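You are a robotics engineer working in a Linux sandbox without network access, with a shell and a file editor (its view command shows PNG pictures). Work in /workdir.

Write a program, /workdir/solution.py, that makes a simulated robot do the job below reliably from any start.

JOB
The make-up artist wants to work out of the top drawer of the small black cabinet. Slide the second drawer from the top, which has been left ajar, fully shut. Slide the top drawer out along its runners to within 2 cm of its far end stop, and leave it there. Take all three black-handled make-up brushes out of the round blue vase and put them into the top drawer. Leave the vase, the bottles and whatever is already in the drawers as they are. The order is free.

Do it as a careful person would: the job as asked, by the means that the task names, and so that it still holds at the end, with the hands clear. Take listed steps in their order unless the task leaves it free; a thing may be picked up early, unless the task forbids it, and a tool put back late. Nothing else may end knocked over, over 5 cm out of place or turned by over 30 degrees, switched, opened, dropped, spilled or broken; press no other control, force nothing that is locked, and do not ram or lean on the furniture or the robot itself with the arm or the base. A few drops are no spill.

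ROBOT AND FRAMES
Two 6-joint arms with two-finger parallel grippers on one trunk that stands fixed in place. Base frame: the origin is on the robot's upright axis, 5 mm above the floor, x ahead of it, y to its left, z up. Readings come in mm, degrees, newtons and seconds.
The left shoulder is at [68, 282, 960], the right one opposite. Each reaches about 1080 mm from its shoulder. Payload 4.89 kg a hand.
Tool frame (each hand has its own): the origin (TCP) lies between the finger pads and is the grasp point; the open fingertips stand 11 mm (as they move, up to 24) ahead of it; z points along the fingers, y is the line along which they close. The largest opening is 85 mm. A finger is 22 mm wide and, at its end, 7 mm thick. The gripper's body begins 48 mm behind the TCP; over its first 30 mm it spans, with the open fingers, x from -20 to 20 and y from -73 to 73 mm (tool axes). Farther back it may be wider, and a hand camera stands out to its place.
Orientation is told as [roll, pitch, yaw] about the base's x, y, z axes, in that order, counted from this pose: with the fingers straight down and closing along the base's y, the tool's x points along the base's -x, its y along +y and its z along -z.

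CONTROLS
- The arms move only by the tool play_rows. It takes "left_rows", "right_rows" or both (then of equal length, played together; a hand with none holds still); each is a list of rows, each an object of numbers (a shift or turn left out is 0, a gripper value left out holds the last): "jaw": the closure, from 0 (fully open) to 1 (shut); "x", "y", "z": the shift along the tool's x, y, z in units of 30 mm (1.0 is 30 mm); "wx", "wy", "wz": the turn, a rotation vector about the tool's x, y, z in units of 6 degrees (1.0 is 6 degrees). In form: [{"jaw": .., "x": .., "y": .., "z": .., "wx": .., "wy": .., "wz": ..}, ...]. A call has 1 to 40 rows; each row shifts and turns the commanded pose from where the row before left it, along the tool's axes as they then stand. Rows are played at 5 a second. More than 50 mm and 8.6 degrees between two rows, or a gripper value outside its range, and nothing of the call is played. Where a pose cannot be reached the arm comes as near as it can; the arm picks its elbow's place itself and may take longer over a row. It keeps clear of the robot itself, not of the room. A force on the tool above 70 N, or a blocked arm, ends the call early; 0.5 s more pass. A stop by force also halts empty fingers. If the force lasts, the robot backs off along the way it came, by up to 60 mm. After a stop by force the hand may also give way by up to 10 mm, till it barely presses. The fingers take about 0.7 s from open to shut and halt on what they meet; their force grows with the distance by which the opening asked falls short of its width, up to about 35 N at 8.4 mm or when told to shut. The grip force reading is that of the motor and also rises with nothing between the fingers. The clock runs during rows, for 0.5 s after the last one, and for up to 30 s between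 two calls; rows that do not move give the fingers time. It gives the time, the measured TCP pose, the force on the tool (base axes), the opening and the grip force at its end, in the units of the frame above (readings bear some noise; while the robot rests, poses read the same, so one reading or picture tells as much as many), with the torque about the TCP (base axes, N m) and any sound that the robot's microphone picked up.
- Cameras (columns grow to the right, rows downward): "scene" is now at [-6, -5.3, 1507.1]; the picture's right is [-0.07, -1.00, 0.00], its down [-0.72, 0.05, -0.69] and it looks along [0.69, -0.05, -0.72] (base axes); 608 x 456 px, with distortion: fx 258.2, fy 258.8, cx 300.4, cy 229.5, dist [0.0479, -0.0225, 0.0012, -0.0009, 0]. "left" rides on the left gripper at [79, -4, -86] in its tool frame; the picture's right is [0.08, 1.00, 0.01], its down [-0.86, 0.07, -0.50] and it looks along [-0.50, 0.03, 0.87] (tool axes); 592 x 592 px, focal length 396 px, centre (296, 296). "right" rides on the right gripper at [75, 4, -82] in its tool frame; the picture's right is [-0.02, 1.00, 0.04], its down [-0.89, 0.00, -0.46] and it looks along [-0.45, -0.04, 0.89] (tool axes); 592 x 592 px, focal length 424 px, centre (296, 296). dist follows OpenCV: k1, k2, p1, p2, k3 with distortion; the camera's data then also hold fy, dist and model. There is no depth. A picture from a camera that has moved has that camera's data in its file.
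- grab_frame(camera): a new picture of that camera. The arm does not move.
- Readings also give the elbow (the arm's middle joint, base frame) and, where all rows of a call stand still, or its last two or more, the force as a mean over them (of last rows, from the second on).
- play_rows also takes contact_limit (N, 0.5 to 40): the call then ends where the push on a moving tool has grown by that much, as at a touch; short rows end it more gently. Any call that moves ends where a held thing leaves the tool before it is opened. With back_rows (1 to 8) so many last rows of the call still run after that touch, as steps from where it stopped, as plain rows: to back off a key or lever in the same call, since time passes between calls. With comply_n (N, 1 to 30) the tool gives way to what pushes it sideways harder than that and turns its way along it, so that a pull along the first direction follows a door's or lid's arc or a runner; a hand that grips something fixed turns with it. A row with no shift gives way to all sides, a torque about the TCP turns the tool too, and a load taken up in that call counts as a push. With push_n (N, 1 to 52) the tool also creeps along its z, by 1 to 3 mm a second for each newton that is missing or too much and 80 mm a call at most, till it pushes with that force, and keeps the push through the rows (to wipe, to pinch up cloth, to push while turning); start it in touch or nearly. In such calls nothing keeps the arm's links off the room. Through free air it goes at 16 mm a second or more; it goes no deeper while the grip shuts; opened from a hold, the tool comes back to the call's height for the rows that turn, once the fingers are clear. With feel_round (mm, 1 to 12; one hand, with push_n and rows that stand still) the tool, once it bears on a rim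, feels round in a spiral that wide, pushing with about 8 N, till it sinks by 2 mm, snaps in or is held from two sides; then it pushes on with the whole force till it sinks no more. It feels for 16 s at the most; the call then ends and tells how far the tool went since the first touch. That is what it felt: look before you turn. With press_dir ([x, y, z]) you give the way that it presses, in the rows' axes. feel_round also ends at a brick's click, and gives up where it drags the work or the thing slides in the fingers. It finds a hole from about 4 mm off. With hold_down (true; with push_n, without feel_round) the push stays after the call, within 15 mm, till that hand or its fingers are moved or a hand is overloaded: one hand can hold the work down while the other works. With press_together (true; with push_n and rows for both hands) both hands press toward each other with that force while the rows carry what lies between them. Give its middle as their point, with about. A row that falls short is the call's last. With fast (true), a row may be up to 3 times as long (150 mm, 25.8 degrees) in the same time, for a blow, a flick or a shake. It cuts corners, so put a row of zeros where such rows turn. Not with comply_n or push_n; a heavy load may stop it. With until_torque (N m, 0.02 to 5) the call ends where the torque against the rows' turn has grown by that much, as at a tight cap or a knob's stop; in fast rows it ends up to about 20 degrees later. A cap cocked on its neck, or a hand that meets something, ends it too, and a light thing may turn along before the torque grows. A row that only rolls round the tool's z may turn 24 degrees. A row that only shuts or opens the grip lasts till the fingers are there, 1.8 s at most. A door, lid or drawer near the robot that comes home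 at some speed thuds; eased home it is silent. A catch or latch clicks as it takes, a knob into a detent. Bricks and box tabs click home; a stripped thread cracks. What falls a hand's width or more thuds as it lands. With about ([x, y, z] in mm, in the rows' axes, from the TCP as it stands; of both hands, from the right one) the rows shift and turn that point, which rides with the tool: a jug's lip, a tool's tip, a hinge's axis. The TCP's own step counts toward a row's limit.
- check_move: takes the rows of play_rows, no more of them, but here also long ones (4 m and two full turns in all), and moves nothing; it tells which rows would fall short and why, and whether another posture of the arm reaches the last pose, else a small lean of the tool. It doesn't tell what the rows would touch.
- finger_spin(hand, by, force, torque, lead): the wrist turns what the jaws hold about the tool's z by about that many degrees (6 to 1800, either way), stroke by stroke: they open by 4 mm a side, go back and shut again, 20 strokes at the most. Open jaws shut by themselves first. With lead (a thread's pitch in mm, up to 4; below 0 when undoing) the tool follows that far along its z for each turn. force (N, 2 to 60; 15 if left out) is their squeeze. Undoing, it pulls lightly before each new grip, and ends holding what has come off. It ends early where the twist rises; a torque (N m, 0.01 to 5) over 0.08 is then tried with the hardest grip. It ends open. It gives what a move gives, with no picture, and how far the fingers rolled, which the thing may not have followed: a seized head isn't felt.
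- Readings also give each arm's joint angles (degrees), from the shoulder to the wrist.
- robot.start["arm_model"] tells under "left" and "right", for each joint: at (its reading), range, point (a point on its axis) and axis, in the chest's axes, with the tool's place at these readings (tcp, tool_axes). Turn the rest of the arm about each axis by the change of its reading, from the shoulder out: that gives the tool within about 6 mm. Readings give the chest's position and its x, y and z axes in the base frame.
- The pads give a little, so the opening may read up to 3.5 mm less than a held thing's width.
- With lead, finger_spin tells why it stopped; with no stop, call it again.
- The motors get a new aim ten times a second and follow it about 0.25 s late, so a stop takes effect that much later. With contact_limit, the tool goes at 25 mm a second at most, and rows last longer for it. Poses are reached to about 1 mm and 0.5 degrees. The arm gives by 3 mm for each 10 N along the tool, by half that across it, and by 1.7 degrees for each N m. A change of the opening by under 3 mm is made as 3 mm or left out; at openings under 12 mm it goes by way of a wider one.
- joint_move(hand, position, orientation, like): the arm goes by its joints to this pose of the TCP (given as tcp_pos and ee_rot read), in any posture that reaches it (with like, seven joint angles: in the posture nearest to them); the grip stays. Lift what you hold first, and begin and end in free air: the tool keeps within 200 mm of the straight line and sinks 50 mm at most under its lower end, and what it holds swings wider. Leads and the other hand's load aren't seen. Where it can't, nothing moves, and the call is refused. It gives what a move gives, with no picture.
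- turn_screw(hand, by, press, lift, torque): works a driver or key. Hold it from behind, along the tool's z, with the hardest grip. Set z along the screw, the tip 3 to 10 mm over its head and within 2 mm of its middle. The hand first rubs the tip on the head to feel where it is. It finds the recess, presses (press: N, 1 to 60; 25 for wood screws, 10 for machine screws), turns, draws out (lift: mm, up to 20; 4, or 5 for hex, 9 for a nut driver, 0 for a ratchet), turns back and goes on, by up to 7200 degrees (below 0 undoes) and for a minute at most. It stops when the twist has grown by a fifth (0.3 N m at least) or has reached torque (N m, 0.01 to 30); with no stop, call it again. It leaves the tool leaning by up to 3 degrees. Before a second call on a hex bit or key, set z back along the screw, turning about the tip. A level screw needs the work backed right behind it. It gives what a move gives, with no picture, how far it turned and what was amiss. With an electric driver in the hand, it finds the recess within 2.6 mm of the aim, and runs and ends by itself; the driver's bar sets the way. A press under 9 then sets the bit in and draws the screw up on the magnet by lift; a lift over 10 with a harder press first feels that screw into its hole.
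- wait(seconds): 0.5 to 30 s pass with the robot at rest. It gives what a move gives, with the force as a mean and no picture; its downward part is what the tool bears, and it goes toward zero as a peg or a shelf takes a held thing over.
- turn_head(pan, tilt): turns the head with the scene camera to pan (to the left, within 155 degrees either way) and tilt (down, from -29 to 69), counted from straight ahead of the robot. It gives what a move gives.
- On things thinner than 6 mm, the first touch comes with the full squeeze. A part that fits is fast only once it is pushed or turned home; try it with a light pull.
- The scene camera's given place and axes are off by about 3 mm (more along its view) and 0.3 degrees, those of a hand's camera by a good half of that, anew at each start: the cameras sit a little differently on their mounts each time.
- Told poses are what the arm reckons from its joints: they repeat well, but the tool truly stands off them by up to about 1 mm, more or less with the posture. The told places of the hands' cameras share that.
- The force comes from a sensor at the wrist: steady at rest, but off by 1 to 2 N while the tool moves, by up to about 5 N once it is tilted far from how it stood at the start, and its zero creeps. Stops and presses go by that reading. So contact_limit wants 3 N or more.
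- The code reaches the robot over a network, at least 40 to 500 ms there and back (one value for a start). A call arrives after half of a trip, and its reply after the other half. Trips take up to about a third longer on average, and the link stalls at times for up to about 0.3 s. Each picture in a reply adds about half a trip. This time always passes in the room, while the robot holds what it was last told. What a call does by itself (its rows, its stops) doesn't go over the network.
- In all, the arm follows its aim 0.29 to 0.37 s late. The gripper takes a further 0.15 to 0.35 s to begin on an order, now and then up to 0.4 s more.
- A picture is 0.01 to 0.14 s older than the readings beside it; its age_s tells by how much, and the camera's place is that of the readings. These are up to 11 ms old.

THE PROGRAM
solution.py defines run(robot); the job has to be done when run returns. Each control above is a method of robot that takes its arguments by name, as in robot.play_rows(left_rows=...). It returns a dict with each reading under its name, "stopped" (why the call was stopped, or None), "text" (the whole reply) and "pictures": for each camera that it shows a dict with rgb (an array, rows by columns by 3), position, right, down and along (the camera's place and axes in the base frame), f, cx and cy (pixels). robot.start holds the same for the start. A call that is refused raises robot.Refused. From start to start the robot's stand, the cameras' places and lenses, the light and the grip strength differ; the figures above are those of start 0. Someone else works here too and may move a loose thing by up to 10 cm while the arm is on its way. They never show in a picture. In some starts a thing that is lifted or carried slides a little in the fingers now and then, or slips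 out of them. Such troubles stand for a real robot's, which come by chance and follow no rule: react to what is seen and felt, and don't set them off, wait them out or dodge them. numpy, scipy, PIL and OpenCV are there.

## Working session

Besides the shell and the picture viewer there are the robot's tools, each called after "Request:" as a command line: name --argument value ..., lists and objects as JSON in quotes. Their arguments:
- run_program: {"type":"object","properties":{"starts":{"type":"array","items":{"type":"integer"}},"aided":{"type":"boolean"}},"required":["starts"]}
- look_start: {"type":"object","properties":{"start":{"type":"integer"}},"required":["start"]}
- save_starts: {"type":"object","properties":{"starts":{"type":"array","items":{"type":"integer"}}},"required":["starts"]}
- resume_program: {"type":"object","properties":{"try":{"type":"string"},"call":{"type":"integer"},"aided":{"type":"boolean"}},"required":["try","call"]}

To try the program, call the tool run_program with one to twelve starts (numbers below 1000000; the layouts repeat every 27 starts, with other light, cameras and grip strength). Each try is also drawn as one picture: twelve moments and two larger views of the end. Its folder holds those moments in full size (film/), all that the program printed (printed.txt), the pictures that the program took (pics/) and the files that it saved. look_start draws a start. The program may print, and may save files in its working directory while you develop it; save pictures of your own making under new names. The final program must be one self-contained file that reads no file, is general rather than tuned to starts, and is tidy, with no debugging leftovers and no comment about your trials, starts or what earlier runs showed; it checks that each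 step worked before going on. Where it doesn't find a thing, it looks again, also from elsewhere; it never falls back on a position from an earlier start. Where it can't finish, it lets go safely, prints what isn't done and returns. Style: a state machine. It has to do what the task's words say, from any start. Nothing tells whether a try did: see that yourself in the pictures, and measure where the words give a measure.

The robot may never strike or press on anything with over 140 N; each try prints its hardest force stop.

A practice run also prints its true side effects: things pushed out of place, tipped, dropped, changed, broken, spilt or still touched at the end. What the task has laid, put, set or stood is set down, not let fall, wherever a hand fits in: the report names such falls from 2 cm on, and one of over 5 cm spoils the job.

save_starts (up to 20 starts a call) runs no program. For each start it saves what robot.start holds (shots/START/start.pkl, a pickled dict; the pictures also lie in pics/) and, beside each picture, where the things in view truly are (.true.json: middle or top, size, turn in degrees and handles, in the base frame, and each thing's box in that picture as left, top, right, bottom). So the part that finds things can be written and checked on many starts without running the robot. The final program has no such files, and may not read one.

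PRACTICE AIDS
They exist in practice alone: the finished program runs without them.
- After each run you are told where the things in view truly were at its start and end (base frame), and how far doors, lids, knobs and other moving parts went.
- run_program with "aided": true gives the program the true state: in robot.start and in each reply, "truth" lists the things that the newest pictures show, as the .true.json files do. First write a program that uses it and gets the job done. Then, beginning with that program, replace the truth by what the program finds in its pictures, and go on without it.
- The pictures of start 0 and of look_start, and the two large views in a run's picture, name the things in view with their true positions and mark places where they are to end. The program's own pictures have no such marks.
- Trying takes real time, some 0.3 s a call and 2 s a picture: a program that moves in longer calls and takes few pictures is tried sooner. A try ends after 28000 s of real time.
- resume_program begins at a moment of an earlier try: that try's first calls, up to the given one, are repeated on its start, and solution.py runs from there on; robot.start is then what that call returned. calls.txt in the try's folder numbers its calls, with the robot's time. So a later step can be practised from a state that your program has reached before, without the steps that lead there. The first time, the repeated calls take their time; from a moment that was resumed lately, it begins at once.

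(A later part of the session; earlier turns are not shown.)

```bash
cd /workdir && ls && wc -l src/* && cat src/4_job.py
```

```text
build.sh
dev
pics
runs
shots
solution.py
src
start0
  268 src/1_head.py
  337 src/2_vision.py
  308 src/3_arm.py
  301 src/4_job.py
 1214 total
# ------------------------------------------------------------------- the job

# Places to look from, as (azimuth in the cabinet's frame, elevation, distance); later ones are spares.
HANDLE_VIEWS = ((175, 58, 280), (135, 22, 250), (150, 35, 280), (215, 30, 280))
AJAR_VIEWS = ((175, 62, 280), (150, 55, 330), (200, 55, 330))
TOP_VIEWS = ((150, 40, 450), (195, 30, 450), (230, 45, 450), (262, 30, 450), (180, 50, 480), (215, 30, 480))
VASE_VIEWS = ((140, 55, 310), (180, 55, 290), (220, 62, 290), (265, 52, 290), (240, 40, 300), (165, 40, 320))
DRAWER_VIEWS = ((135, 70, 400), (190, 82, 400), (255, 68, 400), (285, 75, 450), (160, 70, 450), (220, 65, 450))

# state: (the state to resume at after a setback, how many setbacks it may have, where to go after that)
RECOVERY = {
    "locate": ("locate", 4, "park"),
    "shut_second": ("shut_second", 3, "open_top"),
    "open_top": ("open_top", 3, "park"),
    "survey_drawer": ("survey_drawer", 3, "put_back"),
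    "survey_top": ("survey_top", 3, "check_top"),
    "survey_vase": ("survey_top", 5, "check_top"),
    "search": ("survey_drawer", 2, "check_top"),
    "pick": ("survey_vase", 8, "check_top"),
    "lay": ("survey_drawer", 6, "put_back"),
    "put_back": ("put_back", 1, "park"),
    "check_top": ("open_top", 2, "park"),
    "park": ("park", 1, None),
}


class Job:
    """A state machine: each state is a method that returns the next state or raises Setback."""

    def __init__(self, robot):
        self.rig = Rig(robot)
        self.left, self.right = Arm(self.rig, "left"), Arm(self.rig, "right")
        self.state, self.setbacks = "locate", Counter()
        self.cabinet = self.vase = self.last_pick = self.seen_open = None
        self.bottles, self.jars, self.waiting, self.laid, self.failed_picks = [], [], [], [], []
        self.second_shut = self.top_open = False

    def run(self):
        while self.state:
            try:
                self.state = getattr(self, self.state)()
            except Setback as setback:
                print(f"{self.state}: {setback}")
                again, allowed, instead = RECOVERY[self.state]
                self.setbacks[self.state] += 1
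                self.state = again if self.setbacks[self.state] <= allowed else instead
        missing = BRUSH_COUNT - len(self.laid)
        undone = [text for done, text in ((self.second_shut, "the second drawer is not shut"),
                                          (self.top_open, "the top drawer is not fully open"),
                                          (not missing, f"{missing} of the brushes not seen in the top drawer"))
                  if not done]
        print("Not done: " + "; ".join(undone) if undone else "Done.")

    # What several states need

    def obstacles(self, without=None):
        unseen = [] if self.vase else [(*CARCASS[:2], (TOP_Z, TOP_Z + HEADROOM))]
        solids = self.bottles + self.jars + ([self.vase] if self.vase else [])
        return Obstacles(self.cabinet, solids, [brush for brush in self.waiting if brush is not without], unseen)

    def rest(self, but=None):
        for arm in (self.left, self.right):
            if arm is not but:
                arm.travel(arm.rest, self.cabinet and self.obstacles())

    def holder(self):
        """The arm that still has a brush between its fingers, if any."""
        for arm in (self.left, self.right):
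            if arm.load and arm.opening < 4:
                print(f"a brush has slipped out of the {arm.side} hand")
                arm.load = None
        return next((arm for arm in (self.left, self.right) if arm.load), None)

    def look(self, first, target, viewpoints, count):
        """Views of the target; after a setback from other places, and by the other arm if need be."""
        swerve, views = (0, 14, -14, 25)[self.setbacks.total() % 4], []
        for arm in (first, self.left if first is self.right else self.right):
            self.rest(but=arm)
            if arm is not self.holder() and arm.opening < FULL_OPENING - 5:
                room = self.obstacles().clearance(stacked([arm.pose]), hand_points(FULL_OPENING))[0]
                if room < 10:
                    self.rest()
                arm.grip(FULL_OPENING)
            for azimuth, elevation, distance in viewpoints:
                eye = target + distance * direction(self.cabinet.yaw + azimuth + swerve, elevation)
                view = arm.look_from(eye, target, self.obstacles()) if len(views) < count else None
                views += [view] if view else []
            if len(views) > count // 2:
                return views
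        raise Setback("the cameras cannot get into place")

    def slide(self, level, to):
        """Take a drawer by its handle and slide it to the stop expected at `to`; returns how far it went."""
        cabinet = self.cabinet
        arm, way, grasp = plan_slide((self.left, self.right), cabinet, level, to, self.obstacles())
        self.rest(but=arm)
        arm.grip(BAR_OPENING)
        arm.follow(way)
        sense, expected, gone = (1 if to else -1), abs(to - cabinet.out[level]), 0
        heading = -sense * cabinet.axes[:, 0]
        try:
            if arm.feel(grasp, 8, 10) > 6:
                raise Setback("the fingers met something on the way to the handle")
            arm.grip(0)
            start = arm.pose
            for limit in (20, 30, 40, 40):
                if not 5 < arm.opening < 16:
                    raise Setback("the handle is not between the fingers")
                eased = [by for by in np.arange(2, expected - gone + 24, 2) if not 6 < by < expected - gone - 10]
                stopped = arm.play([shifted(arm.pose, by * heading) for by in eased], 16,
                                   contact_limit=limit, comply_n=7)
                gone = (arm.pose.p - start.p) @ heading
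                expected = max(expected, gone)
                if stopped and gone > expected - 10 and arm.opening > 5:
                    return gone
            raise Setback("the drawer did not reach its stop")
        finally:
            cabinet.out[level] += sense * gone
            arm.grip(BAR_OPENING)
            clear = backed(arm.pose, 25)
            arm.follow([clear, shifted(clear, 40 * UP - (5 if to else 50) * cabinet.axes[:, 0])])

    def set_down(self, arm, down):
        """Lower the held brush until it is borne, and only then let go and rise."""
        above = arm.pose
        try:
            for limit in (4, 7):
                short = arm.feel(shifted(down, -12 * UP), limit)
                if 0 < short < 28:
                    arm.follow([shifted(arm.pose, 1.5 * UP)])
                    arm.grip(RELEASE_OPENING)
                    arm.load = None
                    return
            raise Setback("the brush met no ground where it was to lie")
        finally:
            arm.follow([Pose(np.r_[arm.pose.p[:2], above.p[2]], arm.pose.R)], 15)

    def moved(self, views, solids, least):
        return any(is_gone(views, solid.foot, UP, solid.profile,
                           *((VASE_MARKS, 0.28) if solid is self.vase else (BOTTLE_MARKS, least)))
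                   for solid in solids)

    # The states

    def locate(self):
        """Find the cabinet with all three cameras, then measure its top handle from near by."""
        self.rest()
        aim = np.array([640.0, (80, -60, 220, 20, 140)[self.setbacks["locate"]], 680.0])
        self.rig.call("turn_head", pan=float(np.degrees(np.arctan2(aim[1], aim[0]))), tilt=50)
        views = [View(self.rig.picture("scene"))]
        for arm, eye in ((self.left, (330.0, 300.0, 1180.0)), (self.right, (300.0, -200.0, 980.0))):
            arm.calibrate()
            views.append(arm.look_from(np.array(eye), aim, None))
        self.cabinet = cabinet = find_cabinet([view for view in views if view]) if any(views[1:]) else None
        if not cabinet:
            raise Setback("the cabinet's handles are not seen")
        views = self.look(self.left, cabinet.origin, HANDLE_VIEWS, 2)
        bar, merit = fit_handle(views, cabinet.origin, cabinet.yaw)
        if merit < 0.5:
            raise Setback("the top handle is not where it seemed to be")
        cabinet.origin, cabinet.yaw = bar[:3], bar[3]
        return "shut_second"

    def shut_second(self):
        cabinet = self.cabinet
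        out = measure_drawer(self.look(self.left, cabinet.handle(1), AJAR_VIEWS, 1), cabinet, 1)
        if out is None:
            raise Setback("the second drawer's handle is not seen")
        cabinet.out[1] = out
        beyond = self.slide(1, 0) - out
        if beyond > 8:          # the top drawer, which gave the origin, is itself out by that much
            cabinet.origin, cabinet.out[0] = cabinet.to_base((beyond, 0, 0)), beyond
        cabinet.out[1] = 0
        views = self.look(self.left, cabinet.to_base((0, 0, -DRAWER_PITCH)), ((170, 50, 380), *AJAR_VIEWS), 1)
        second, third = (measure_drawer(views, cabinet, level, (-25, 25)) for level in (1, 2))
        if second is None or second - (third or 0) > 5:
            raise Setback("the second drawer's handle is not in line with the others")
        self.second_shut = True
        return "open_top"

    def open_top(self):
        cabinet, self.top_open = self.cabinet, False
        if self.setbacks["open_top"] or self.setbacks["check_top"]:
            out = self.top_from_above()
            if out is None:
                raise Setback("the top drawer's handle is not seen")
            cabinet.out[0] = np.clip(out + DRAWER_TRAVEL - (self.seen_open or DRAWER_TRAVEL), 0, DRAWER_TRAVEL)
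        self.slide(0, DRAWER_TRAVEL)
        out = self.top_from_above()
        if out is None or abs(out - cabinet.out[0]) > 15:
            raise Setback("the top drawer is not seen where the hand left it")
        self.seen_open, self.top_open = out, True
        return "park" if self.setbacks["check_top"] else "survey_drawer"

    def top_from_above(self):
        """How far the head's camera sees the top drawer out."""
        self.rest()
        views, near = [View(self.rig.picture("scene"))], self.cabinet.out[0] + np.array([-30, 30])
        out = measure_drawer(views, self.cabinet, 0, near)
        return measure_drawer(views, self.cabinet, 0) if out is None else out

    def survey_drawer(self):
        """See what stands and lies in the top drawer."""
        cabinet = self.cabinet
        views = self.look(self.right, cabinet.to_base((-110, 0, -70)), DRAWER_VIEWS, 3)
        self.jars = find_jars(views, cabinet) or self.jars
        self.laid = find_lying(views, cabinet, cabinet.open_floor(), DRAWER_FLOOR_Z, self.jars)
        return "lay" if self.holder() else "survey_vase" if self.vase else "survey_top"

    def survey_top(self):
        """Find the vase and the bottles round it."""
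        self.vase = None
        views = self.look(self.right, self.cabinet.to_base((150, -60, TOP_Z + 100)), TOP_VIEWS, 4)
        vase = find_vase(views, self.cabinet)
        if not vase:
            raise Setback("the vase is not seen")
        self.bottles = find_bottles(views, self.cabinet, vase)
        self.vase, self.waiting = vase, find_standing(views, vase)
        return self.survey_vase(views)

    def survey_vase(self, far_views=None):
        """Measure the brushes in the vase from near by."""
        views = self.look(self.right, self.vase.foot + 95 * UP, VASE_VIEWS, 4)
        neighbours = [bottle for bottle in self.bottles if length(bottle.foot - self.vase.foot) < 110]
        if self.moved(views, [self.vase] + neighbours, 0.18):
            raise Setback("things on the top are not where they were seen")
        if far_views:
            self.bottles = find_bottles(far_views + views, self.cabinet, self.vase)
        self.waiting = find_standing(views, self.vase)
        return "pick" if self.waiting else "check_top" if len(self.laid) == BRUSH_COUNT else "search"

    def search(self):
        """Look for a brush that has fallen onto the cabinet's top."""
        middle = self.cabinet.to_base((150, -60, TOP_Z))
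        views = self.look(self.right, middle, [(a, e + 8, d + 120) for a, e, d in VASE_VIEWS], 4)
        self.waiting = find_lying(views, self.cabinet, CARCASS[:2], TOP_Z, [self.vase] + self.bottles)
        if not self.waiting:
            raise Setback("a brush is neither in the vase, nor in the drawer, nor on the top")
        return "pick"

    def pick(self):
        """Pinch a brush by its ferrule and lift it clear."""
        pick = plan_pick((self.right, self.left), self.waiting, self.obstacles, self.laid, self.failed_picks)
        arm, brush, way, grasp, lift = pick
        self.failed_picks.append(pick)
        self.rest(but=arm)
        arm.grip(BRUSH_OPENING)
        arm.follow(way)
        arm.follow(way[-1:])
        views, hand = [arm.look()], placed(grasp, arm.points)
        close = [solid for solid in [self.vase] + self.bottles if solid_distance(solid, hand).min() < 30]
        if is_gone(views, *brush, BRUSH_PROFILE, BRUSH_MARKS, 0.18) or self.moved(views, close, 0.14):
            raise Setback("the brush or a thing beside it is not where it was seen")
        blocked = arm.feel(grasp, 5, 8) > 4
        if not blocked:
            arm.grip(0)
        if not 8 < arm.opening < 14:
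            arm.grip(BRUSH_OPENING)
            arm.follow(way[-1:], 12)
            raise Setback("the way to the brush is blocked" if blocked else "the fingers missed the ferrule")
        arm.load, self.last_pick, self.failed_picks = held_as(brush, grasp), pick, []
        self.waiting = [other for other in self.waiting if other is not brush]
        arm.play([lift], 12)
        return "lay"

    def lay(self):
        """Carry the brush into the top drawer and set it down on the floor there."""
        self.rig.call("wait", seconds=0.5)
        arm = self.holder()
        if not arm:
            raise Setback("there is no brush in the hand")
        self.rest(but=arm)
        plan = plan_carry(arm, arm.load, self.obstacles(), self.laid)
        if not plan:
            raise Setback("there is no clear way into the drawer")
        way, down = plan
        arm.follow(way, 25, 6)
        self.set_down(arm, down)
        return "survey_drawer"

    def put_back(self):
        """Return a brush that cannot be laid to where it was taken from."""
        arm = self.holder()
        if arm:
            arm.travel(self.last_pick.lift, self.obstacles())
            self.set_down(arm, self.last_pick.grasp)
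        return "check_top"

    def check_top(self):
        out = self.top_from_above()
        self.top_open = out is not None and out > self.seen_open - 10
        if not self.top_open:
            raise Setback("the top drawer is no longer seen at its stop")
        return "park"

    def park(self):
        self.rest()


def run(robot):
    Job(robot).run()
```

```bash
cd /workdir && cat src/1_head.py src/3_arm.py; cat build.sh dev/trace.py dev/sum.sh
```

```text
"""Shut the second drawer, open the top one and move three brushes into it.

Lengths are in mm, angles in degrees, forces in N.  The cabinet's frame has its
origin in the middle of the shut top drawer's handle, x into the cabinet, z up.
"""
import copy
import itertools
from collections import Counter, namedtuple
from functools import cached_property

import cv2
import numpy as np
from scipy import ndimage
from scipy.spatial.transform import Rotation

UP = np.array([0.0, 0.0, 1.0])
FINGERS_DOWN = np.diag([-1.0, 1.0, -1.0])

# The cabinet's build, in its own frame; a box is its ranges in x, y and z.
BAR_HALF_LENGTH = 80
DRAWER_PITCH = 189
DRAWER_TRAVEL = 300
TOP_Z = 101
DRAWER_FLOOR_Z = -101
CARCASS = ((35, 480), (-215, 215), (-800, TOP_Z))
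DRAWER_INSIDE = ((66, 448), (-176, 176))
DRAWER_PARTS = (((-6, 35), (-86, 86), (-6, 6)),
                ((35, 54), (-212, 212), (-116, 74)),
                ((54, 66), (-195, 195), (-116, 48)),
                ((54, 460), (-195, -176), (-116, 48)),
                ((54, 460), (176, 195), (-116, 48)))
HEADROOM = 350          # kept free over the top until its bottles have been seen

# Round things as (place along the axis, radius).
BRUSH_COUNT = 3
BRUSH_PROFILE = np.array([(-71, 4.0), (19, 5.2), (41.5, 5.8), (57, 9.0), (71, 5.5)])
FERRULE = 30            # the middle of a brush's metal band, along its axis
VASE_PROFILE = np.array([(0, 30), (12, 40), (24, 44.5), (38, 45.5), (52, 43), (64, 37), (74, 29)])

LINK_RADIUS = 66        # the arm's links, with a margin
PINCH_Z = 17            # where along the tool's z a brush is held
BAR_Z = 12              # where along the tool's z a handle is held
FULL_OPENING = 85
BRUSH_OPENING = 22
RELEASE_OPENING = 30
BAR_OPENING = 34

Pose = namedtuple("Pose", "p R")
Brush = namedtuple("Brush", "centre axis")      # the axis points to the bristles
Solid = namedtuple("Solid", "foot profile")     # an upright round thing


class Setback(Exception):
    """A step did not work."""


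# ------------------------------------------------------------------ geometry

def unit(v):
    v = np.asarray(v, float)
    return v / np.linalg.norm(v, axis=-1, keepdims=True)


def length(v):
    return np.linalg.norm(v, axis=-1)


def direction(azimuth, elevation):
    a, e = np.broadcast_arrays(np.radians(azimuth), np.radians(elevation))
    return np.stack([np.cos(a) * np.cos(e), np.sin(a) * np.cos(e), np.sin(e)], -1)


def turn(axis, degrees):
    return Rotation.from_euler(axis, degrees, degrees=True).as_matrix()


def turn_between(a, b):
    """The rotation vector, in a's axes, that turns orientation a into b."""
    return Rotation.from_matrix(np.swapaxes(a, -1, -2) @ b).as_rotvec()


def tool_axes(heading, tilt, roll=0):
    """Fingers that lean by tilt from straight down toward heading."""
    return turn("z", heading) @ turn("y", -tilt) @ FINGERS_DOWN @ turn("z", roll)


def axes_from(z, y):
    """Right-handed axes with the given z, and y as near as may be to the given one."""
    z = unit(z)
    x = unit(np.cross(y, z))
    return np.stack([x, np.cross(z, x), np.broadcast_to(z, x.shape)], -1)


def axes_about(z):
    return axes_from(z, np.cross(UP, z) + (0, 1e-3, 0))


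def lattice(*ranges):
    return np.stack(np.meshgrid(*ranges, indexing="ij"), -1).astype(float)


def shifted(pose, by):
    return Pose(pose.p + by, pose.R)


def backed(pose, by):
    return Pose(pose.p - by * pose.R[..., 2], pose.R)


def placed(pose, points):
    """Points given in a pose's frame (or in each of many), in the base frame."""
    return pose.p[..., None, :] + points @ np.swapaxes(pose.R, -1, -2)


def steps(start, waypoints, step=30.0, swing=6.0):
    """The poses along straight legs from start through the waypoints."""
    poses = []
    for a, b in zip([start, *waypoints], waypoints):
        w = turn_between(a.R, b.R)
        n = int(max(length(b.p - a.p) / step, np.degrees(length(w)) / swing)) + 1
        poses += [Pose(a.p + (b.p - a.p) * t, a.R @ cv2.Rodrigues(w * t)[0])
                  for t in np.arange(1, n + 1) / n]
    return poses


def stacked(poses):
    return Pose(np.array([pose.p for pose in poses]), np.array([pose.R for pose in poses]))


def chosen(poses, which):
    return Pose(poses.p[which], poses.R[which])


def alike(a, b, mm, degrees):
    return length(a.p - b.p) < mm and np.degrees(length(turn_between(a.R, b.R))) < degrees


def brush_points(brush, along=np.linspace(-68, 66, 12)):
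    return brush.centre + np.multiply.outer(along, brush.axis)


def bottle_profile(radius, height):
    """The profile of a bottle with a sloping shoulder and a screw cap (or of each of many)."""
    cap = 4.2 + 0.44 * radius
    return np.stack([np.stack([0 * height, height - 25 - radius, height - 24, height], -1),
                     np.stack([radius, radius, cap, cap], -1)], -1)


def hand_boxes(opening):
    """The gripper as boxes in the tool's frame: (fingers and palm, what is behind them)."""
    h = opening / 2
    tip = 24 - 13 * (opening / FULL_OPENING) ** 2.5
    finger = [((-11, 11), (h, h + 7), (tip - 38, tip)),
              ((-7, 7), (h + 7, h + 13), (tip - 38, tip - 6)),
              ((-14, 14), (h - 1, h + 29), (tip - 52, tip - 40))]
    for t in np.linspace(0, 1, 5):
        y, z = (1 - t) * (h + 31) + t * 68, (1 - t) * (tip - 45) - t * 71
        finger.append(((-13, 13), (y - 12, y), (z - 10, z)))
        y, z = (1 - t) * h + t * 8, (1 - t) * (tip - 56) - t * 75
        finger.append(((-19, 19), (y, y + 12), (z - 10, z)))
    front = finger + [(x, (-y[1], -y[0]), z) for x, y, z in finger]
    front.append(((-16, 16), (-30, 30), (-85, -48)))
    return front, [((-54, -36), (-18, 18), (-120, -82)), ((62, 104), (-26, 26), (-118, -80))]


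def hand_points(opening):
    """Points on the surface of gripper, camera and wrist, in the tool's frame."""
    front, back = hand_boxes(opening)
    parts = []
    for box, pitch in [(box, 14) for box in front] + [(box, 22) for box in back]:
        ticks = [np.linspace(a, b, int(np.ceil((b - a) / pitch)) + 1) for a, b in box]
        parts.append(lattice(*ticks).reshape(-1, 3))
    ring = 39 * direction(np.arange(0, 360, 30), 0)
    return np.vstack(parts + [ring + z * UP for z in range(-202, -100, 20)])


class Cabinet:
    """Where the cabinet stands and how far its drawers, counted from the top, are out."""

    def __init__(self, origin, yaw):
        self.origin, self.yaw, self.out = np.array(origin, float), yaw, [0.0, 0.0, 0.0]

    @property
    def axes(self):
        return turn("z", self.yaw)

    @property
    def top_z(self):
        return self.origin[2] + TOP_Z

    @property
    def floor_z(self):
        return self.origin[2] + DRAWER_FLOOR_Z

    def to_base(self, points):
        return self.origin + np.asarray(points, float) @ self.axes.T

    def to_local(self, points):
        return (points - self.origin) @ self.axes

    def drawer_shift(self, level):
        return np.array([-self.out[level], 0, -DRAWER_PITCH * level])

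    def handle(self, level):
        return self.to_base(self.drawer_shift(level))

    def boxes(self):
        return [np.array(CARCASS)] + [np.array(part) + self.drawer_shift(level)[:, None]
                                      for level in (0, 1) for part in DRAWER_PARTS]

    def ground_under(self, point):
        """The height of what lies under a point: the cabinet's top or the top drawer's floor."""
        return self.top_z if point[2] > self.top_z else self.floor_z

    def open_floor(self):
        """The ranges in x and y of the part of the top drawer's floor that lies open."""
        return (DRAWER_INSIDE[0][0] - self.out[0], CARCASS[0][0] + 40), DRAWER_INSIDE[1]


def solid_distance(solid, points):
    """How far points are from an upright round thing; below 0 inside it."""
    r = np.hypot(points[..., 0] - solid.foot[0], points[..., 1] - solid.foot[1])
    z = points[..., 2] - solid.foot[2]
    outline = np.vstack([solid.profile, (solid.profile[-1, 0], 0)])
    gap = np.full(r.shape, np.inf)
    for (z0, r0), (dz, dr) in zip(outline, np.diff(outline, axis=0)):
        t = np.clip(((z - z0) * dz + (r - r0) * dr) / (dz * dz + dr * dr), 0, 1)
        gap = np.minimum(gap, np.hypot(z - z0 - t * dz, r - r0 - t * dr))
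    return np.where(r < np.interp(z, *solid.profile.T, left=0, right=0), -gap, gap)


def brush_distance(brush, points):
    offset = points - brush.centre
    s = np.clip(offset @ brush.axis, -68, 66)
    return length(offset - s[..., None] * brush.axis) - np.interp(s, *BRUSH_PROFILE.T)


class Obstacles:
    """Everything that hand and arm have to keep off."""

    def __init__(self, cabinet, solids=(), brushes=(), boxes=()):
        self.cabinet, self.solids, self.brushes = cabinet, list(solids), list(brushes)
        self.boxes = cabinet.boxes() + [np.array(box) for box in boxes]

    def distance(self, points):
        """How far the points are from the nearest obstacle, up to 70 mm."""
        local = np.moveaxis(self.cabinet.to_local(points), -1, 0).astype(np.float32, order="C")
        gap = np.full(points.shape[:-1], 70.0)
        for box in self.boxes:
            out = np.array([np.maximum(float(a) - v, v - float(b)) for v, (a, b) in zip(local, box)])
            gap = np.minimum(gap, np.sqrt((np.maximum(out, 0) ** 2).sum(0)) + np.minimum(out.max(0), 0))
        for solid in self.solids:
            x, y, z = self.cabinet.to_local(solid.foot).tolist()
            near = ((local[0] - x) ** 2 + (local[1] - y) ** 2 < 120 ** 2) & (local[2] < z + solid.profile[-1, 0] + 70)
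            gap[near] = np.minimum(gap[near], solid_distance(solid, points[near]))
        for brush in self.brushes:
            gap = np.minimum(gap, brush_distance(brush, points))
        return gap

    def clearance(self, poses, points, above=-np.inf):
        """The least distance of points that ride with the tool, at each of the poses.

        Points under the height `above` count as lying at it, which leaves the ground there out.
        """
        parts = (placed(Pose(poses.p[i:i + 100], poses.R[i:i + 100]), points) for i in range(0, len(poses.p), 100))
        return np.hstack([[]] + [self.distance(np.maximum(part, (-np.inf, -np.inf, above))).min(-1) for part in parts])


# ----------------------------------------------------------------- the robot

class Rig:
    """The robot together with its newest readings."""

    def __init__(self, robot):
        self.robot, self.readings = robot, dict(robot.start)

    def call(self, control, **arguments):
        try:
            reply = getattr(self.robot, control)(**arguments)
        except self.robot.Refused as refusal:
            raise Setback(f"{control} was refused: {refusal}") from refusal
        self.readings.update(reply)
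        return reply

    def picture(self, camera):
        return self.call("grab_frame", camera=camera)["pictures"][camera]


class Arm:
    """One arm: its readings, its kinematics, and moves along straight legs."""

    def __init__(self, rig, side):
        self.rig, self.side = rig, side
        self.sign = 1 if side == "left" else -1
        model = rig.readings["arm_model"][side]
        chest, axes = np.array(rig.readings["chest position"]), np.array(rig.readings["chest axes"])
        self.used = length(np.array(model["axis"])) > 0.5
        self.zero, self.limits = np.array(model["at"])[self.used], np.array(model["range"])[self.used]
        self.pivots = chest + np.array(model["point"])[self.used] @ axes
        self.hinges = unit(np.array(model["axis"])[self.used] @ axes)
        self.tool = Pose(chest + np.array(model["tcp"]) @ axes, (np.array(model["tool_axes"]) @ axes).T)
        self.camera = self.camera_error = None
        self.load = None        # the brush between the fingers, in the tool's frame

    def reading(self, name):
        return np.array(self.rig.readings[f"{self.side}_{name}"], float)

    @property
    def pose(self):
        return Pose(self.reading("tcp_pos"), turn("xyz", self.reading("ee_rot")) @ FINGERS_DOWN)

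    @property
    def joints(self):
        return self.reading("joint angles")[self.used]

    @property
    def opening(self):
        return float(self.reading("opening"))

    @property
    def points(self):
        return np.vstack([hand_points(self.opening)] + ([brush_points(self.load)] if self.load else []))

    @property
    def rest(self):
        return Pose(np.array([400.0, self.sign * 440.0, 1150.0]), FINGERS_DOWN)

    def forward(self, joints):
        """Tool poses, joint places and joint axes for rows of joint angles."""
        R, t = np.tile(np.eye(3), (len(joints), 1, 1)), np.zeros((len(joints), 3))
        vectors = np.radians(joints - self.zero)[..., None] * self.hinges
        turns = Rotation.from_rotvec(vectors.reshape(-1, 3)).as_matrix().reshape(-1, 6, 3, 3)
        places, axes = [], []
        for i, (pivot, hinge) in enumerate(zip(self.pivots, self.hinges)):
            places.append(R @ pivot + t)
            axes.append(R @ hinge)
            R = R @ turns[:, i]
            t = places[-1] - R @ pivot
        return Pose(R @ self.tool.p + t, R @ self.tool.R), np.stack(places, 1), np.stack(axes, 1)

    def solve(self, joints, goals, rounds):
        """Joint angles near the given ones for the goals, and which of them are sound."""
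        for _ in range(rounds):
            tool, places, axes = self.forward(joints)
            twist = Rotation.from_matrix(goals.R @ np.swapaxes(tool.R, 1, 2)).as_rotvec()
            error = np.hstack([(goals.p - tool.p) / 300, twist])
            jacobian = np.dstack([np.cross(axes, tool.p[:, None] - places) / 300, axes])
            normal = jacobian @ np.swapaxes(jacobian, 1, 2) + 1e-3 * np.eye(6)
            change = np.linalg.solve(normal, jacobian @ error[..., None])[..., 0]
            joints = joints + np.degrees(np.clip(change, -0.3, 0.3))
        within = ((joints > self.limits[:, 0] + 3) & (joints < self.limits[:, 1] - 3)).all(1)
        bent = (joints[:, 2] > 14) & (np.abs(np.sin(np.radians(joints[:, 4]))) > 0.25)
        return joints, within & bent & (length(error) < 0.02)

    def reaches(self, goals):
        """Which of many poses the arm can take without changing its posture."""
        start, joints = self.pose, np.tile(self.joints, (len(goals.p), 1))
        w = turn_between(start.R, goals.R)
        for t in np.linspace(0.05, 1, 20):
            on_way = Pose(start.p + t * (goals.p - start.p),
                          start.R @ Rotation.from_rotvec(t * w).as_matrix())
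            joints, _ = self.solve(joints, on_way, 1)
        return self.solve(joints, goals, 5)[1]

    def rows(self, waypoints, step, swing):
        poses = [self.pose] + steps(self.pose, waypoints, step, swing)
        moves = [np.r_[a.R.T @ (b.p - a.p) / 30, np.degrees(turn_between(a.R, b.R)) / 6]
                 for a, b in zip(poses, poses[1:])]
        return [dict(zip(("x", "y", "z", "wx", "wy", "wz"), move.tolist())) for move in moves]

    def can_follow(self, waypoints, obstacles):
        """Whether the joints allow these legs, with the links clear of room and robot."""
        track = [self.joints[None]]
        for pose in steps(self.pose, waypoints):
            angles, sound = self.solve(track[-1], pose, 3)
            if not sound[0]:
                return False
            track.append(angles)
        tool, places, _ = self.forward(np.vstack(track[1:]))
        chain = [places[:, 2], places[:, 3], places[:, 4], places[:, 5] - 100 * tool.R[..., 2]]
        links = np.concatenate([np.linspace(a, b, 8) for a, b in zip(chain, chain[1:])])
        if obstacles and obstacles.distance(links).min() < LINK_RADIUS:
            return False
        for scale in (2, 3, 5, 9):
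            rows = self.rows(waypoints, 15 * scale, 4 * scale)
            if len(rows) <= 40:
                break
        return "fall short" not in self.rig.call("check_move", **{f"{self.side}_rows": rows})["text"]

    def route(self, goal, obstacles, points, after=(), then=()):
        """Waypoints that take the tool's points clear to the goal, between the legs `after` and `then`."""
        start = after[-1] if after else self.pose
        options = [[goal]]
        for height in max(start.p[2], goal.p[2]) + np.array([0, 40, 80, 130, 190]):
            first, last = (shifted(pose, (height - pose.p[2]) * UP) for pose in (start, goal))
            hub = Pose(np.array([480.0, (start.p[1] + goal.p[1]) / 2, height]), tool_axes(0, 25))
            options += [[first, last, goal], [first, Pose(last.p, start.R), last, goal],
                        [first, Pose(first.p, goal.R), last, goal], [first, hub, last, goal]]
        if obstacles:
            need = min(22, obstacles.clearance(stacked([start, goal]), points).min() - 1.5)
            options = (way for way in options
                       if obstacles.clearance(stacked(steps(start, way, 15, 4)), points).min() > need)
        for way in itertools.islice(options, 6):
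            if self.can_follow([*after, *way, *then], obstacles):
                return way
        return None

    def play(self, waypoints, step=36.0, swing=7.5, **options):
        """Follow the legs; returns why the arm was stopped, or None."""
        rows = self.rows(waypoints, step, swing)
        for i in range(0, len(rows), 40):
            stopped = self.rig.call("play_rows", **{f"{self.side}_rows": rows[i:i + 40]}, **options)["stopped"]
            if stopped:
                return stopped
        return None

    def follow(self, waypoints, step=36.0, swing=7.5):
        """Follow the legs through free air and make sure that the hand arrives."""
        stopped = self.play(waypoints, step, swing)
        if stopped or not alike(self.pose, waypoints[-1], 12, 4):
            raise Setback(f"the {self.side} hand did not arrive: {stopped or 'it fell short'}")

    def feel(self, goal, limit, step=6.0):
        """Go straight toward the goal until something is touched; returns how far short the hand stopped."""
        return length(self.pose.p - goal.p) if self.play([goal], step, contact_limit=limit) else 0

    def travel(self, goal, obstacles):
        if alike(self.pose, goal, 8, 2):
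            return
        waypoints = self.route(goal, obstacles, self.points)
        if waypoints is None:
            raise Setback(f"the {self.side} hand has no clear way")
        self.follow(waypoints)

    def grip(self, opening):
        self.rig.call("play_rows", **{f"{self.side}_rows": [{"jaw": 1 - opening / FULL_OPENING}]})

    def calibrate(self):
        """Learn where the camera sits on the wide open hand."""
        picture, (p, R) = self.rig.picture(self.side), self.pose
        self.camera = Pose(R.T @ (picture["position"] - p), R.T @ axes_from(picture["along"], picture["down"]))
        self.camera_error = camera_error(View(picture), self.pose)

    def look(self):
        self.rig.call("wait", seconds=0.5)
        fingers = [placed(self.pose, lattice(*box).reshape(-1, 3)) for box in hand_boxes(self.opening)[0]]
        picture = self.rig.picture(self.side)
        return View({**picture, "position": picture["position"] + self.pose.R @ self.camera_error}, fingers)

    def look_from(self, eye, target, obstacles):
        """A view of target, clear of the fingers, with the camera at eye; None if it can't get there."""
        sight = axes_from(self.camera.R @ (0, -0.25, 1), (0, 1, 0))
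        R = axes_from(target - eye, np.cross(UP, target - eye)) @ turn("z", np.arange(-180, 180, 20)) @ sight.T
        poses, points = Pose(eye - R @ self.camera.p, R), self.points
        usable = self.reaches(poses)
        if obstacles:
            usable &= obstacles.clearance(poses, points) > 25
        effort = length(turn_between(self.pose.R, R)) + length(turn_between(FINGERS_DOWN, R))
        for i in [i for i in np.argsort(effort) if usable[i]][:12:3]:
            waypoints = self.route(chosen(poses, i), obstacles, points)
            if waypoints:
                self.follow(waypoints)
                return self.look()
        return None


# ------------------------------------------------------------------ planning

Pick = namedtuple("Pick", "arm brush way grasp lift")
STANDOFF = 70           # the straight run up to a brush
DESCENT = 130           # the straight way down into the drawer


def held_as(brush, pose):
    """A brush in the frame of the tool at that pose."""
    return Brush(pose.R.T @ (brush.centre - pose.p), pose.R.T @ brush.axis)


def lift_of(brush):
    """The shift that frees a brush: along itself if it leans far over in the vase, else upward."""
    return 95 * (brush.axis if 0.5 < brush.axis[2] < 0.96 else UP)


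def grasp_options(brush, obstacles):
    """Pinches of the brush's ferrule that touch nothing else, as (merit, pose)."""
    across, options = axes_about(brush.axis), []
    depth = PINCH_Z if brush.axis[2] > 0.5 else PINCH_Z + 2
    for around, slant, along in itertools.product(range(0, 360, 10), (42, 50, 60, 75, 90), (22, 27)):
        R = across @ tool_axes(around, slant)
        if R[2, 2] < -0.25:
            options.append((0.08 * min(slant, 65) - 0.2 * along,
                            backed(Pose(brush.centre + along * brush.axis, R), depth)))
    if brush.axis[2] <= 0.5:
        options += [(merit, Pose(p, R @ turn("z", 180))) for merit, (p, R) in options]
    poses, points = stacked([pose for _, pose in options]), hand_points(BRUSH_OPENING)
    ground = obstacles.cabinet.ground_under(brush.centre)
    sweep = [backed(poses, by) for by in (0, 20, 45, STANDOFF)] + [shifted(poses, 0.3 * lift_of(brush))]
    gaps = np.min([obstacles.clearance(stage, points, ground + 20) for stage in sweep], 0)
    gaps[placed(poses, points)[..., 2].min(1) < ground] = 0
    return [(merit + min(gap, 12 + 0.2 * (gap - 12)), pose) for (merit, pose), gap in zip(options, gaps) if gap > 0]


def laying_options(arm, held, obstacles, lying):
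    """Poses within reach, the roomiest first, that rest the held brush on the top drawer's floor."""
    cabinet, points = obstacles.cabinet, np.vstack([hand_points(RELEASE_OPENING), brush_points(held)])
    headings, slopes = lattice(cabinet.yaw + np.arange(0, 360, 15), (4, 12)).reshape(-1, 2).T
    level = axes_from(direction(headings, slopes), np.sign(held.axis[0]) * direction(headings - 90, 0))
    R = level @ axes_from(held.axis, (0, 1, 0)).T
    spots = lattice(np.arange(100, 330, 15) - cabinet.out[0], np.arange(-120, 121, 20), [0]).reshape(-1, 3)
    p = cabinet.to_base(spots)[:, None] - R @ held.centre
    p[..., 2] = cabinet.floor_z - (R[:, 2] @ points.T).min(1)
    poses = Pose(p.reshape(-1, 3), np.tile(R, (len(spots), 1, 1)))
    merits, sparse = -np.tile(slopes, len(spots)), np.vstack([points[::12], brush_points(held)])
    low = placed(poses, np.vstack([points[points[:, 2] > 15], brush_points(held)]))
    for brush in lying:
        merits += np.minimum(brush_distance(brush, low).min(1), 14)
    kept = np.arange(len(merits))
    for sample, count in ((sparse, 800), (points, None)):
        gaps = obstacles.clearance(chosen(poses, kept), sample)
        kept = kept[[i for i in np.argsort(-merits[kept] - np.minimum(gaps, 24 + 0.1 * gaps)) if gaps[i] > 8]]
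        if count and len(kept):
            kept = kept[arm.reaches(chosen(poses, kept))][:count]
    return [chosen(poses, i) for i in kept]


def plan_carry(arm, held, obstacles, lying, after=()):
    """A way for the held brush to above a free place in the top drawer, and the pose down there."""
    points, tried = np.vstack([hand_points(10), brush_points(held)]), []
    start = after[-1] if after else arm.pose
    for down in laying_options(arm, held, obstacles, lying):
        if len(tried) < 8 and alike(start, down, np.inf, 150) and not any(alike(down, t, 70, 20) for t in tried):
            way = arm.route(shifted(down, DESCENT * UP), obstacles, points, after, [down])
            if way:
                return way, down
            tried.append(down)
    return None


def plan_pick(arms, brushes, obstacles_without, lying, failed):
    """The roomiest grasp, unlike the failed picks, that one of the arms can see through to the drawer."""
    options = [(merit, brush, pose) for brush in brushes
               for merit, pose in grasp_options(brush, obstacles_without(brush))]
    if not options:
        raise Setback("there is no room for the fingers at any brush")
    poses = stacked([pose for _, _, pose in options])
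    ranked = [(options[i][0] - 2 * rank, arm, *options[i][1:]) for rank, arm in enumerate(arms)
              for i in np.flatnonzero(arm.reaches(poses) & arm.reaches(shifted(poses, 130 * UP)))]
    tried = [(pick.arm, pick.grasp) for pick in failed]
    for _, arm, brush, grasp in sorted(ranked, key=lambda option: -option[0]):
        if len(tried) > 60 or any(arm is other and alike(grasp, pose, 14, 13) for other, pose in tried):
            continue
        tried.append((arm, grasp))
        lift = shifted(grasp, lift_of(brush))
        way = arm.route(backed(grasp, STANDOFF), obstacles_without(None), hand_points(BRUSH_OPENING),
                        then=[grasp, lift])
        if way and plan_carry(arm, held_as(brush, grasp), obstacles_without(brush), lying, [*way, grasp, lift]):
            return Pick(arm, brush, way, grasp, lift)
    raise Setback("no arm can take a brush to the drawer")


def plan_slide(arms, cabinet, level, to, obstacles):
    """An arm, its way and a grasp of a drawer's handle with which it can slide the drawer that far."""
    stroke = cabinet.axes[:, 0] * (cabinet.out[level] - to)
    for tilt, lean in ((45, 0), (38, 0), (42, 15), (42, -15), (30, 0), (55, 0)):
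        for arm in arms:
            R = tool_axes(cabinet.yaw, tilt, 90 * arm.sign) @ turn("y", lean)
            grasp = backed(Pose(cabinet.handle(level), R), BAR_Z)
            end = shifted(grasp, stroke)
            way = arm.route(backed(grasp, 35), obstacles, hand_points(BAR_OPENING))
            if way and arm.can_follow([*way, grasp, end, backed(end, 25)], None):
                return arm, way, grasp
    raise Setback("no arm can slide the drawer")




cd /workdir; cat src/1_head.py src/2_vision.py src/3_arm.py src/4_job.py $1 > solution.py; python -c "import solution"


def _trace():
    import time
    np.set_printoptions(precision=1,suppress=True,linewidth=200)
    def wrap(n):
        f=getattr(Job,n)
        def g(s,*a):
            t=time.process_time()
            try: return f(s,*a)
            finally:
                c=s.cabinet;o=[n,s.rig.readings['time_s'],'cpu%.0f'%(time.process_time()-t)]
                if c and n in('locate','shut_second','open_top'):o+=[c.origin,round(c.yaw,1),np.array(c.out),s.seen_open]
                if n=='locate':o+=[s.left.camera_error,s.right.camera_error]
                if n=='survey_top':o+=[s.vase and s.vase.foot]+[np.r_[b.foot[:2],b.profile[-1,0]].astype(int) for b in s.bottles]
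                if n in('survey_vase','search'):o+=[b.centre for b in s.waiting]
                if n=='survey_drawer':o+=[j.foot for j in s.jars]+['laid']+[b.centre for b in s.laid]
                if n=='pick' and s.last_pick:
                    p=s.last_pick;z=p.grasp.R[:,2];o+=[p.arm.side,p.brush.centre,'head %.0f tilt %.0f'%(np.degrees(np.arctan2(z[1],z[0])),np.degrees(np.arccos(-z[2]))),'gap',s.obstacles().clearance(stacked([p.grasp]),hand_points(22)),p.arm.opening]
                print('>',*o)
        setattr(Job,n,g)
    for n in RECOVERY:wrap(n)
    c0=Rig.call
    def call(s,n,**k):
        r=c0(s,n,**k)
        if r.get('stopped'):
            a='left' if 'left_rows' in k else 'right'
            print('   stop',r['time_s'],k.get('contact_limit'),r[a+'_tcp_pos'],r[a+'_force'],r[a+'_opening'],'' if 'as much as was asked' in r['stopped'] else r['stopped'][:200])
        for key in r:
            if 'sound' in key or 'hear' in key:print('   SOUND',r['time_s'],r[key])
        return r
    Rig.call=call
    f0=Arm.feel
    def feel(s,*a):
        x=f0(s,*a)
        if x:print('   short',round(x,1))
        return x
    Arm.feel=feel
    r0=Job.run
    def run(s):
        r0(s);print(' '*3000)
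    Job.run=run
_trace()
cd /workdir/runs; for d in $1*; do echo "== $d: $(grep -v '^>\|^   stop [0-9.]* [0-9]* .*[0-9] *$\|^   short\|^ *$' $d/printed.txt | cut -c1-220 | tr '\n' '|') gaps $(grep -o 'gap \[[-0-9.]*' $d/printed.txt | cut -c6- | tr '\n' ' ') short $(grep '^   short' $d/printed.txt | cut -c10- | tr '\n' ' ') limits $(grep '^   stop' $d/printed.txt | awk '{printf "%s ",$3}')"; done
```

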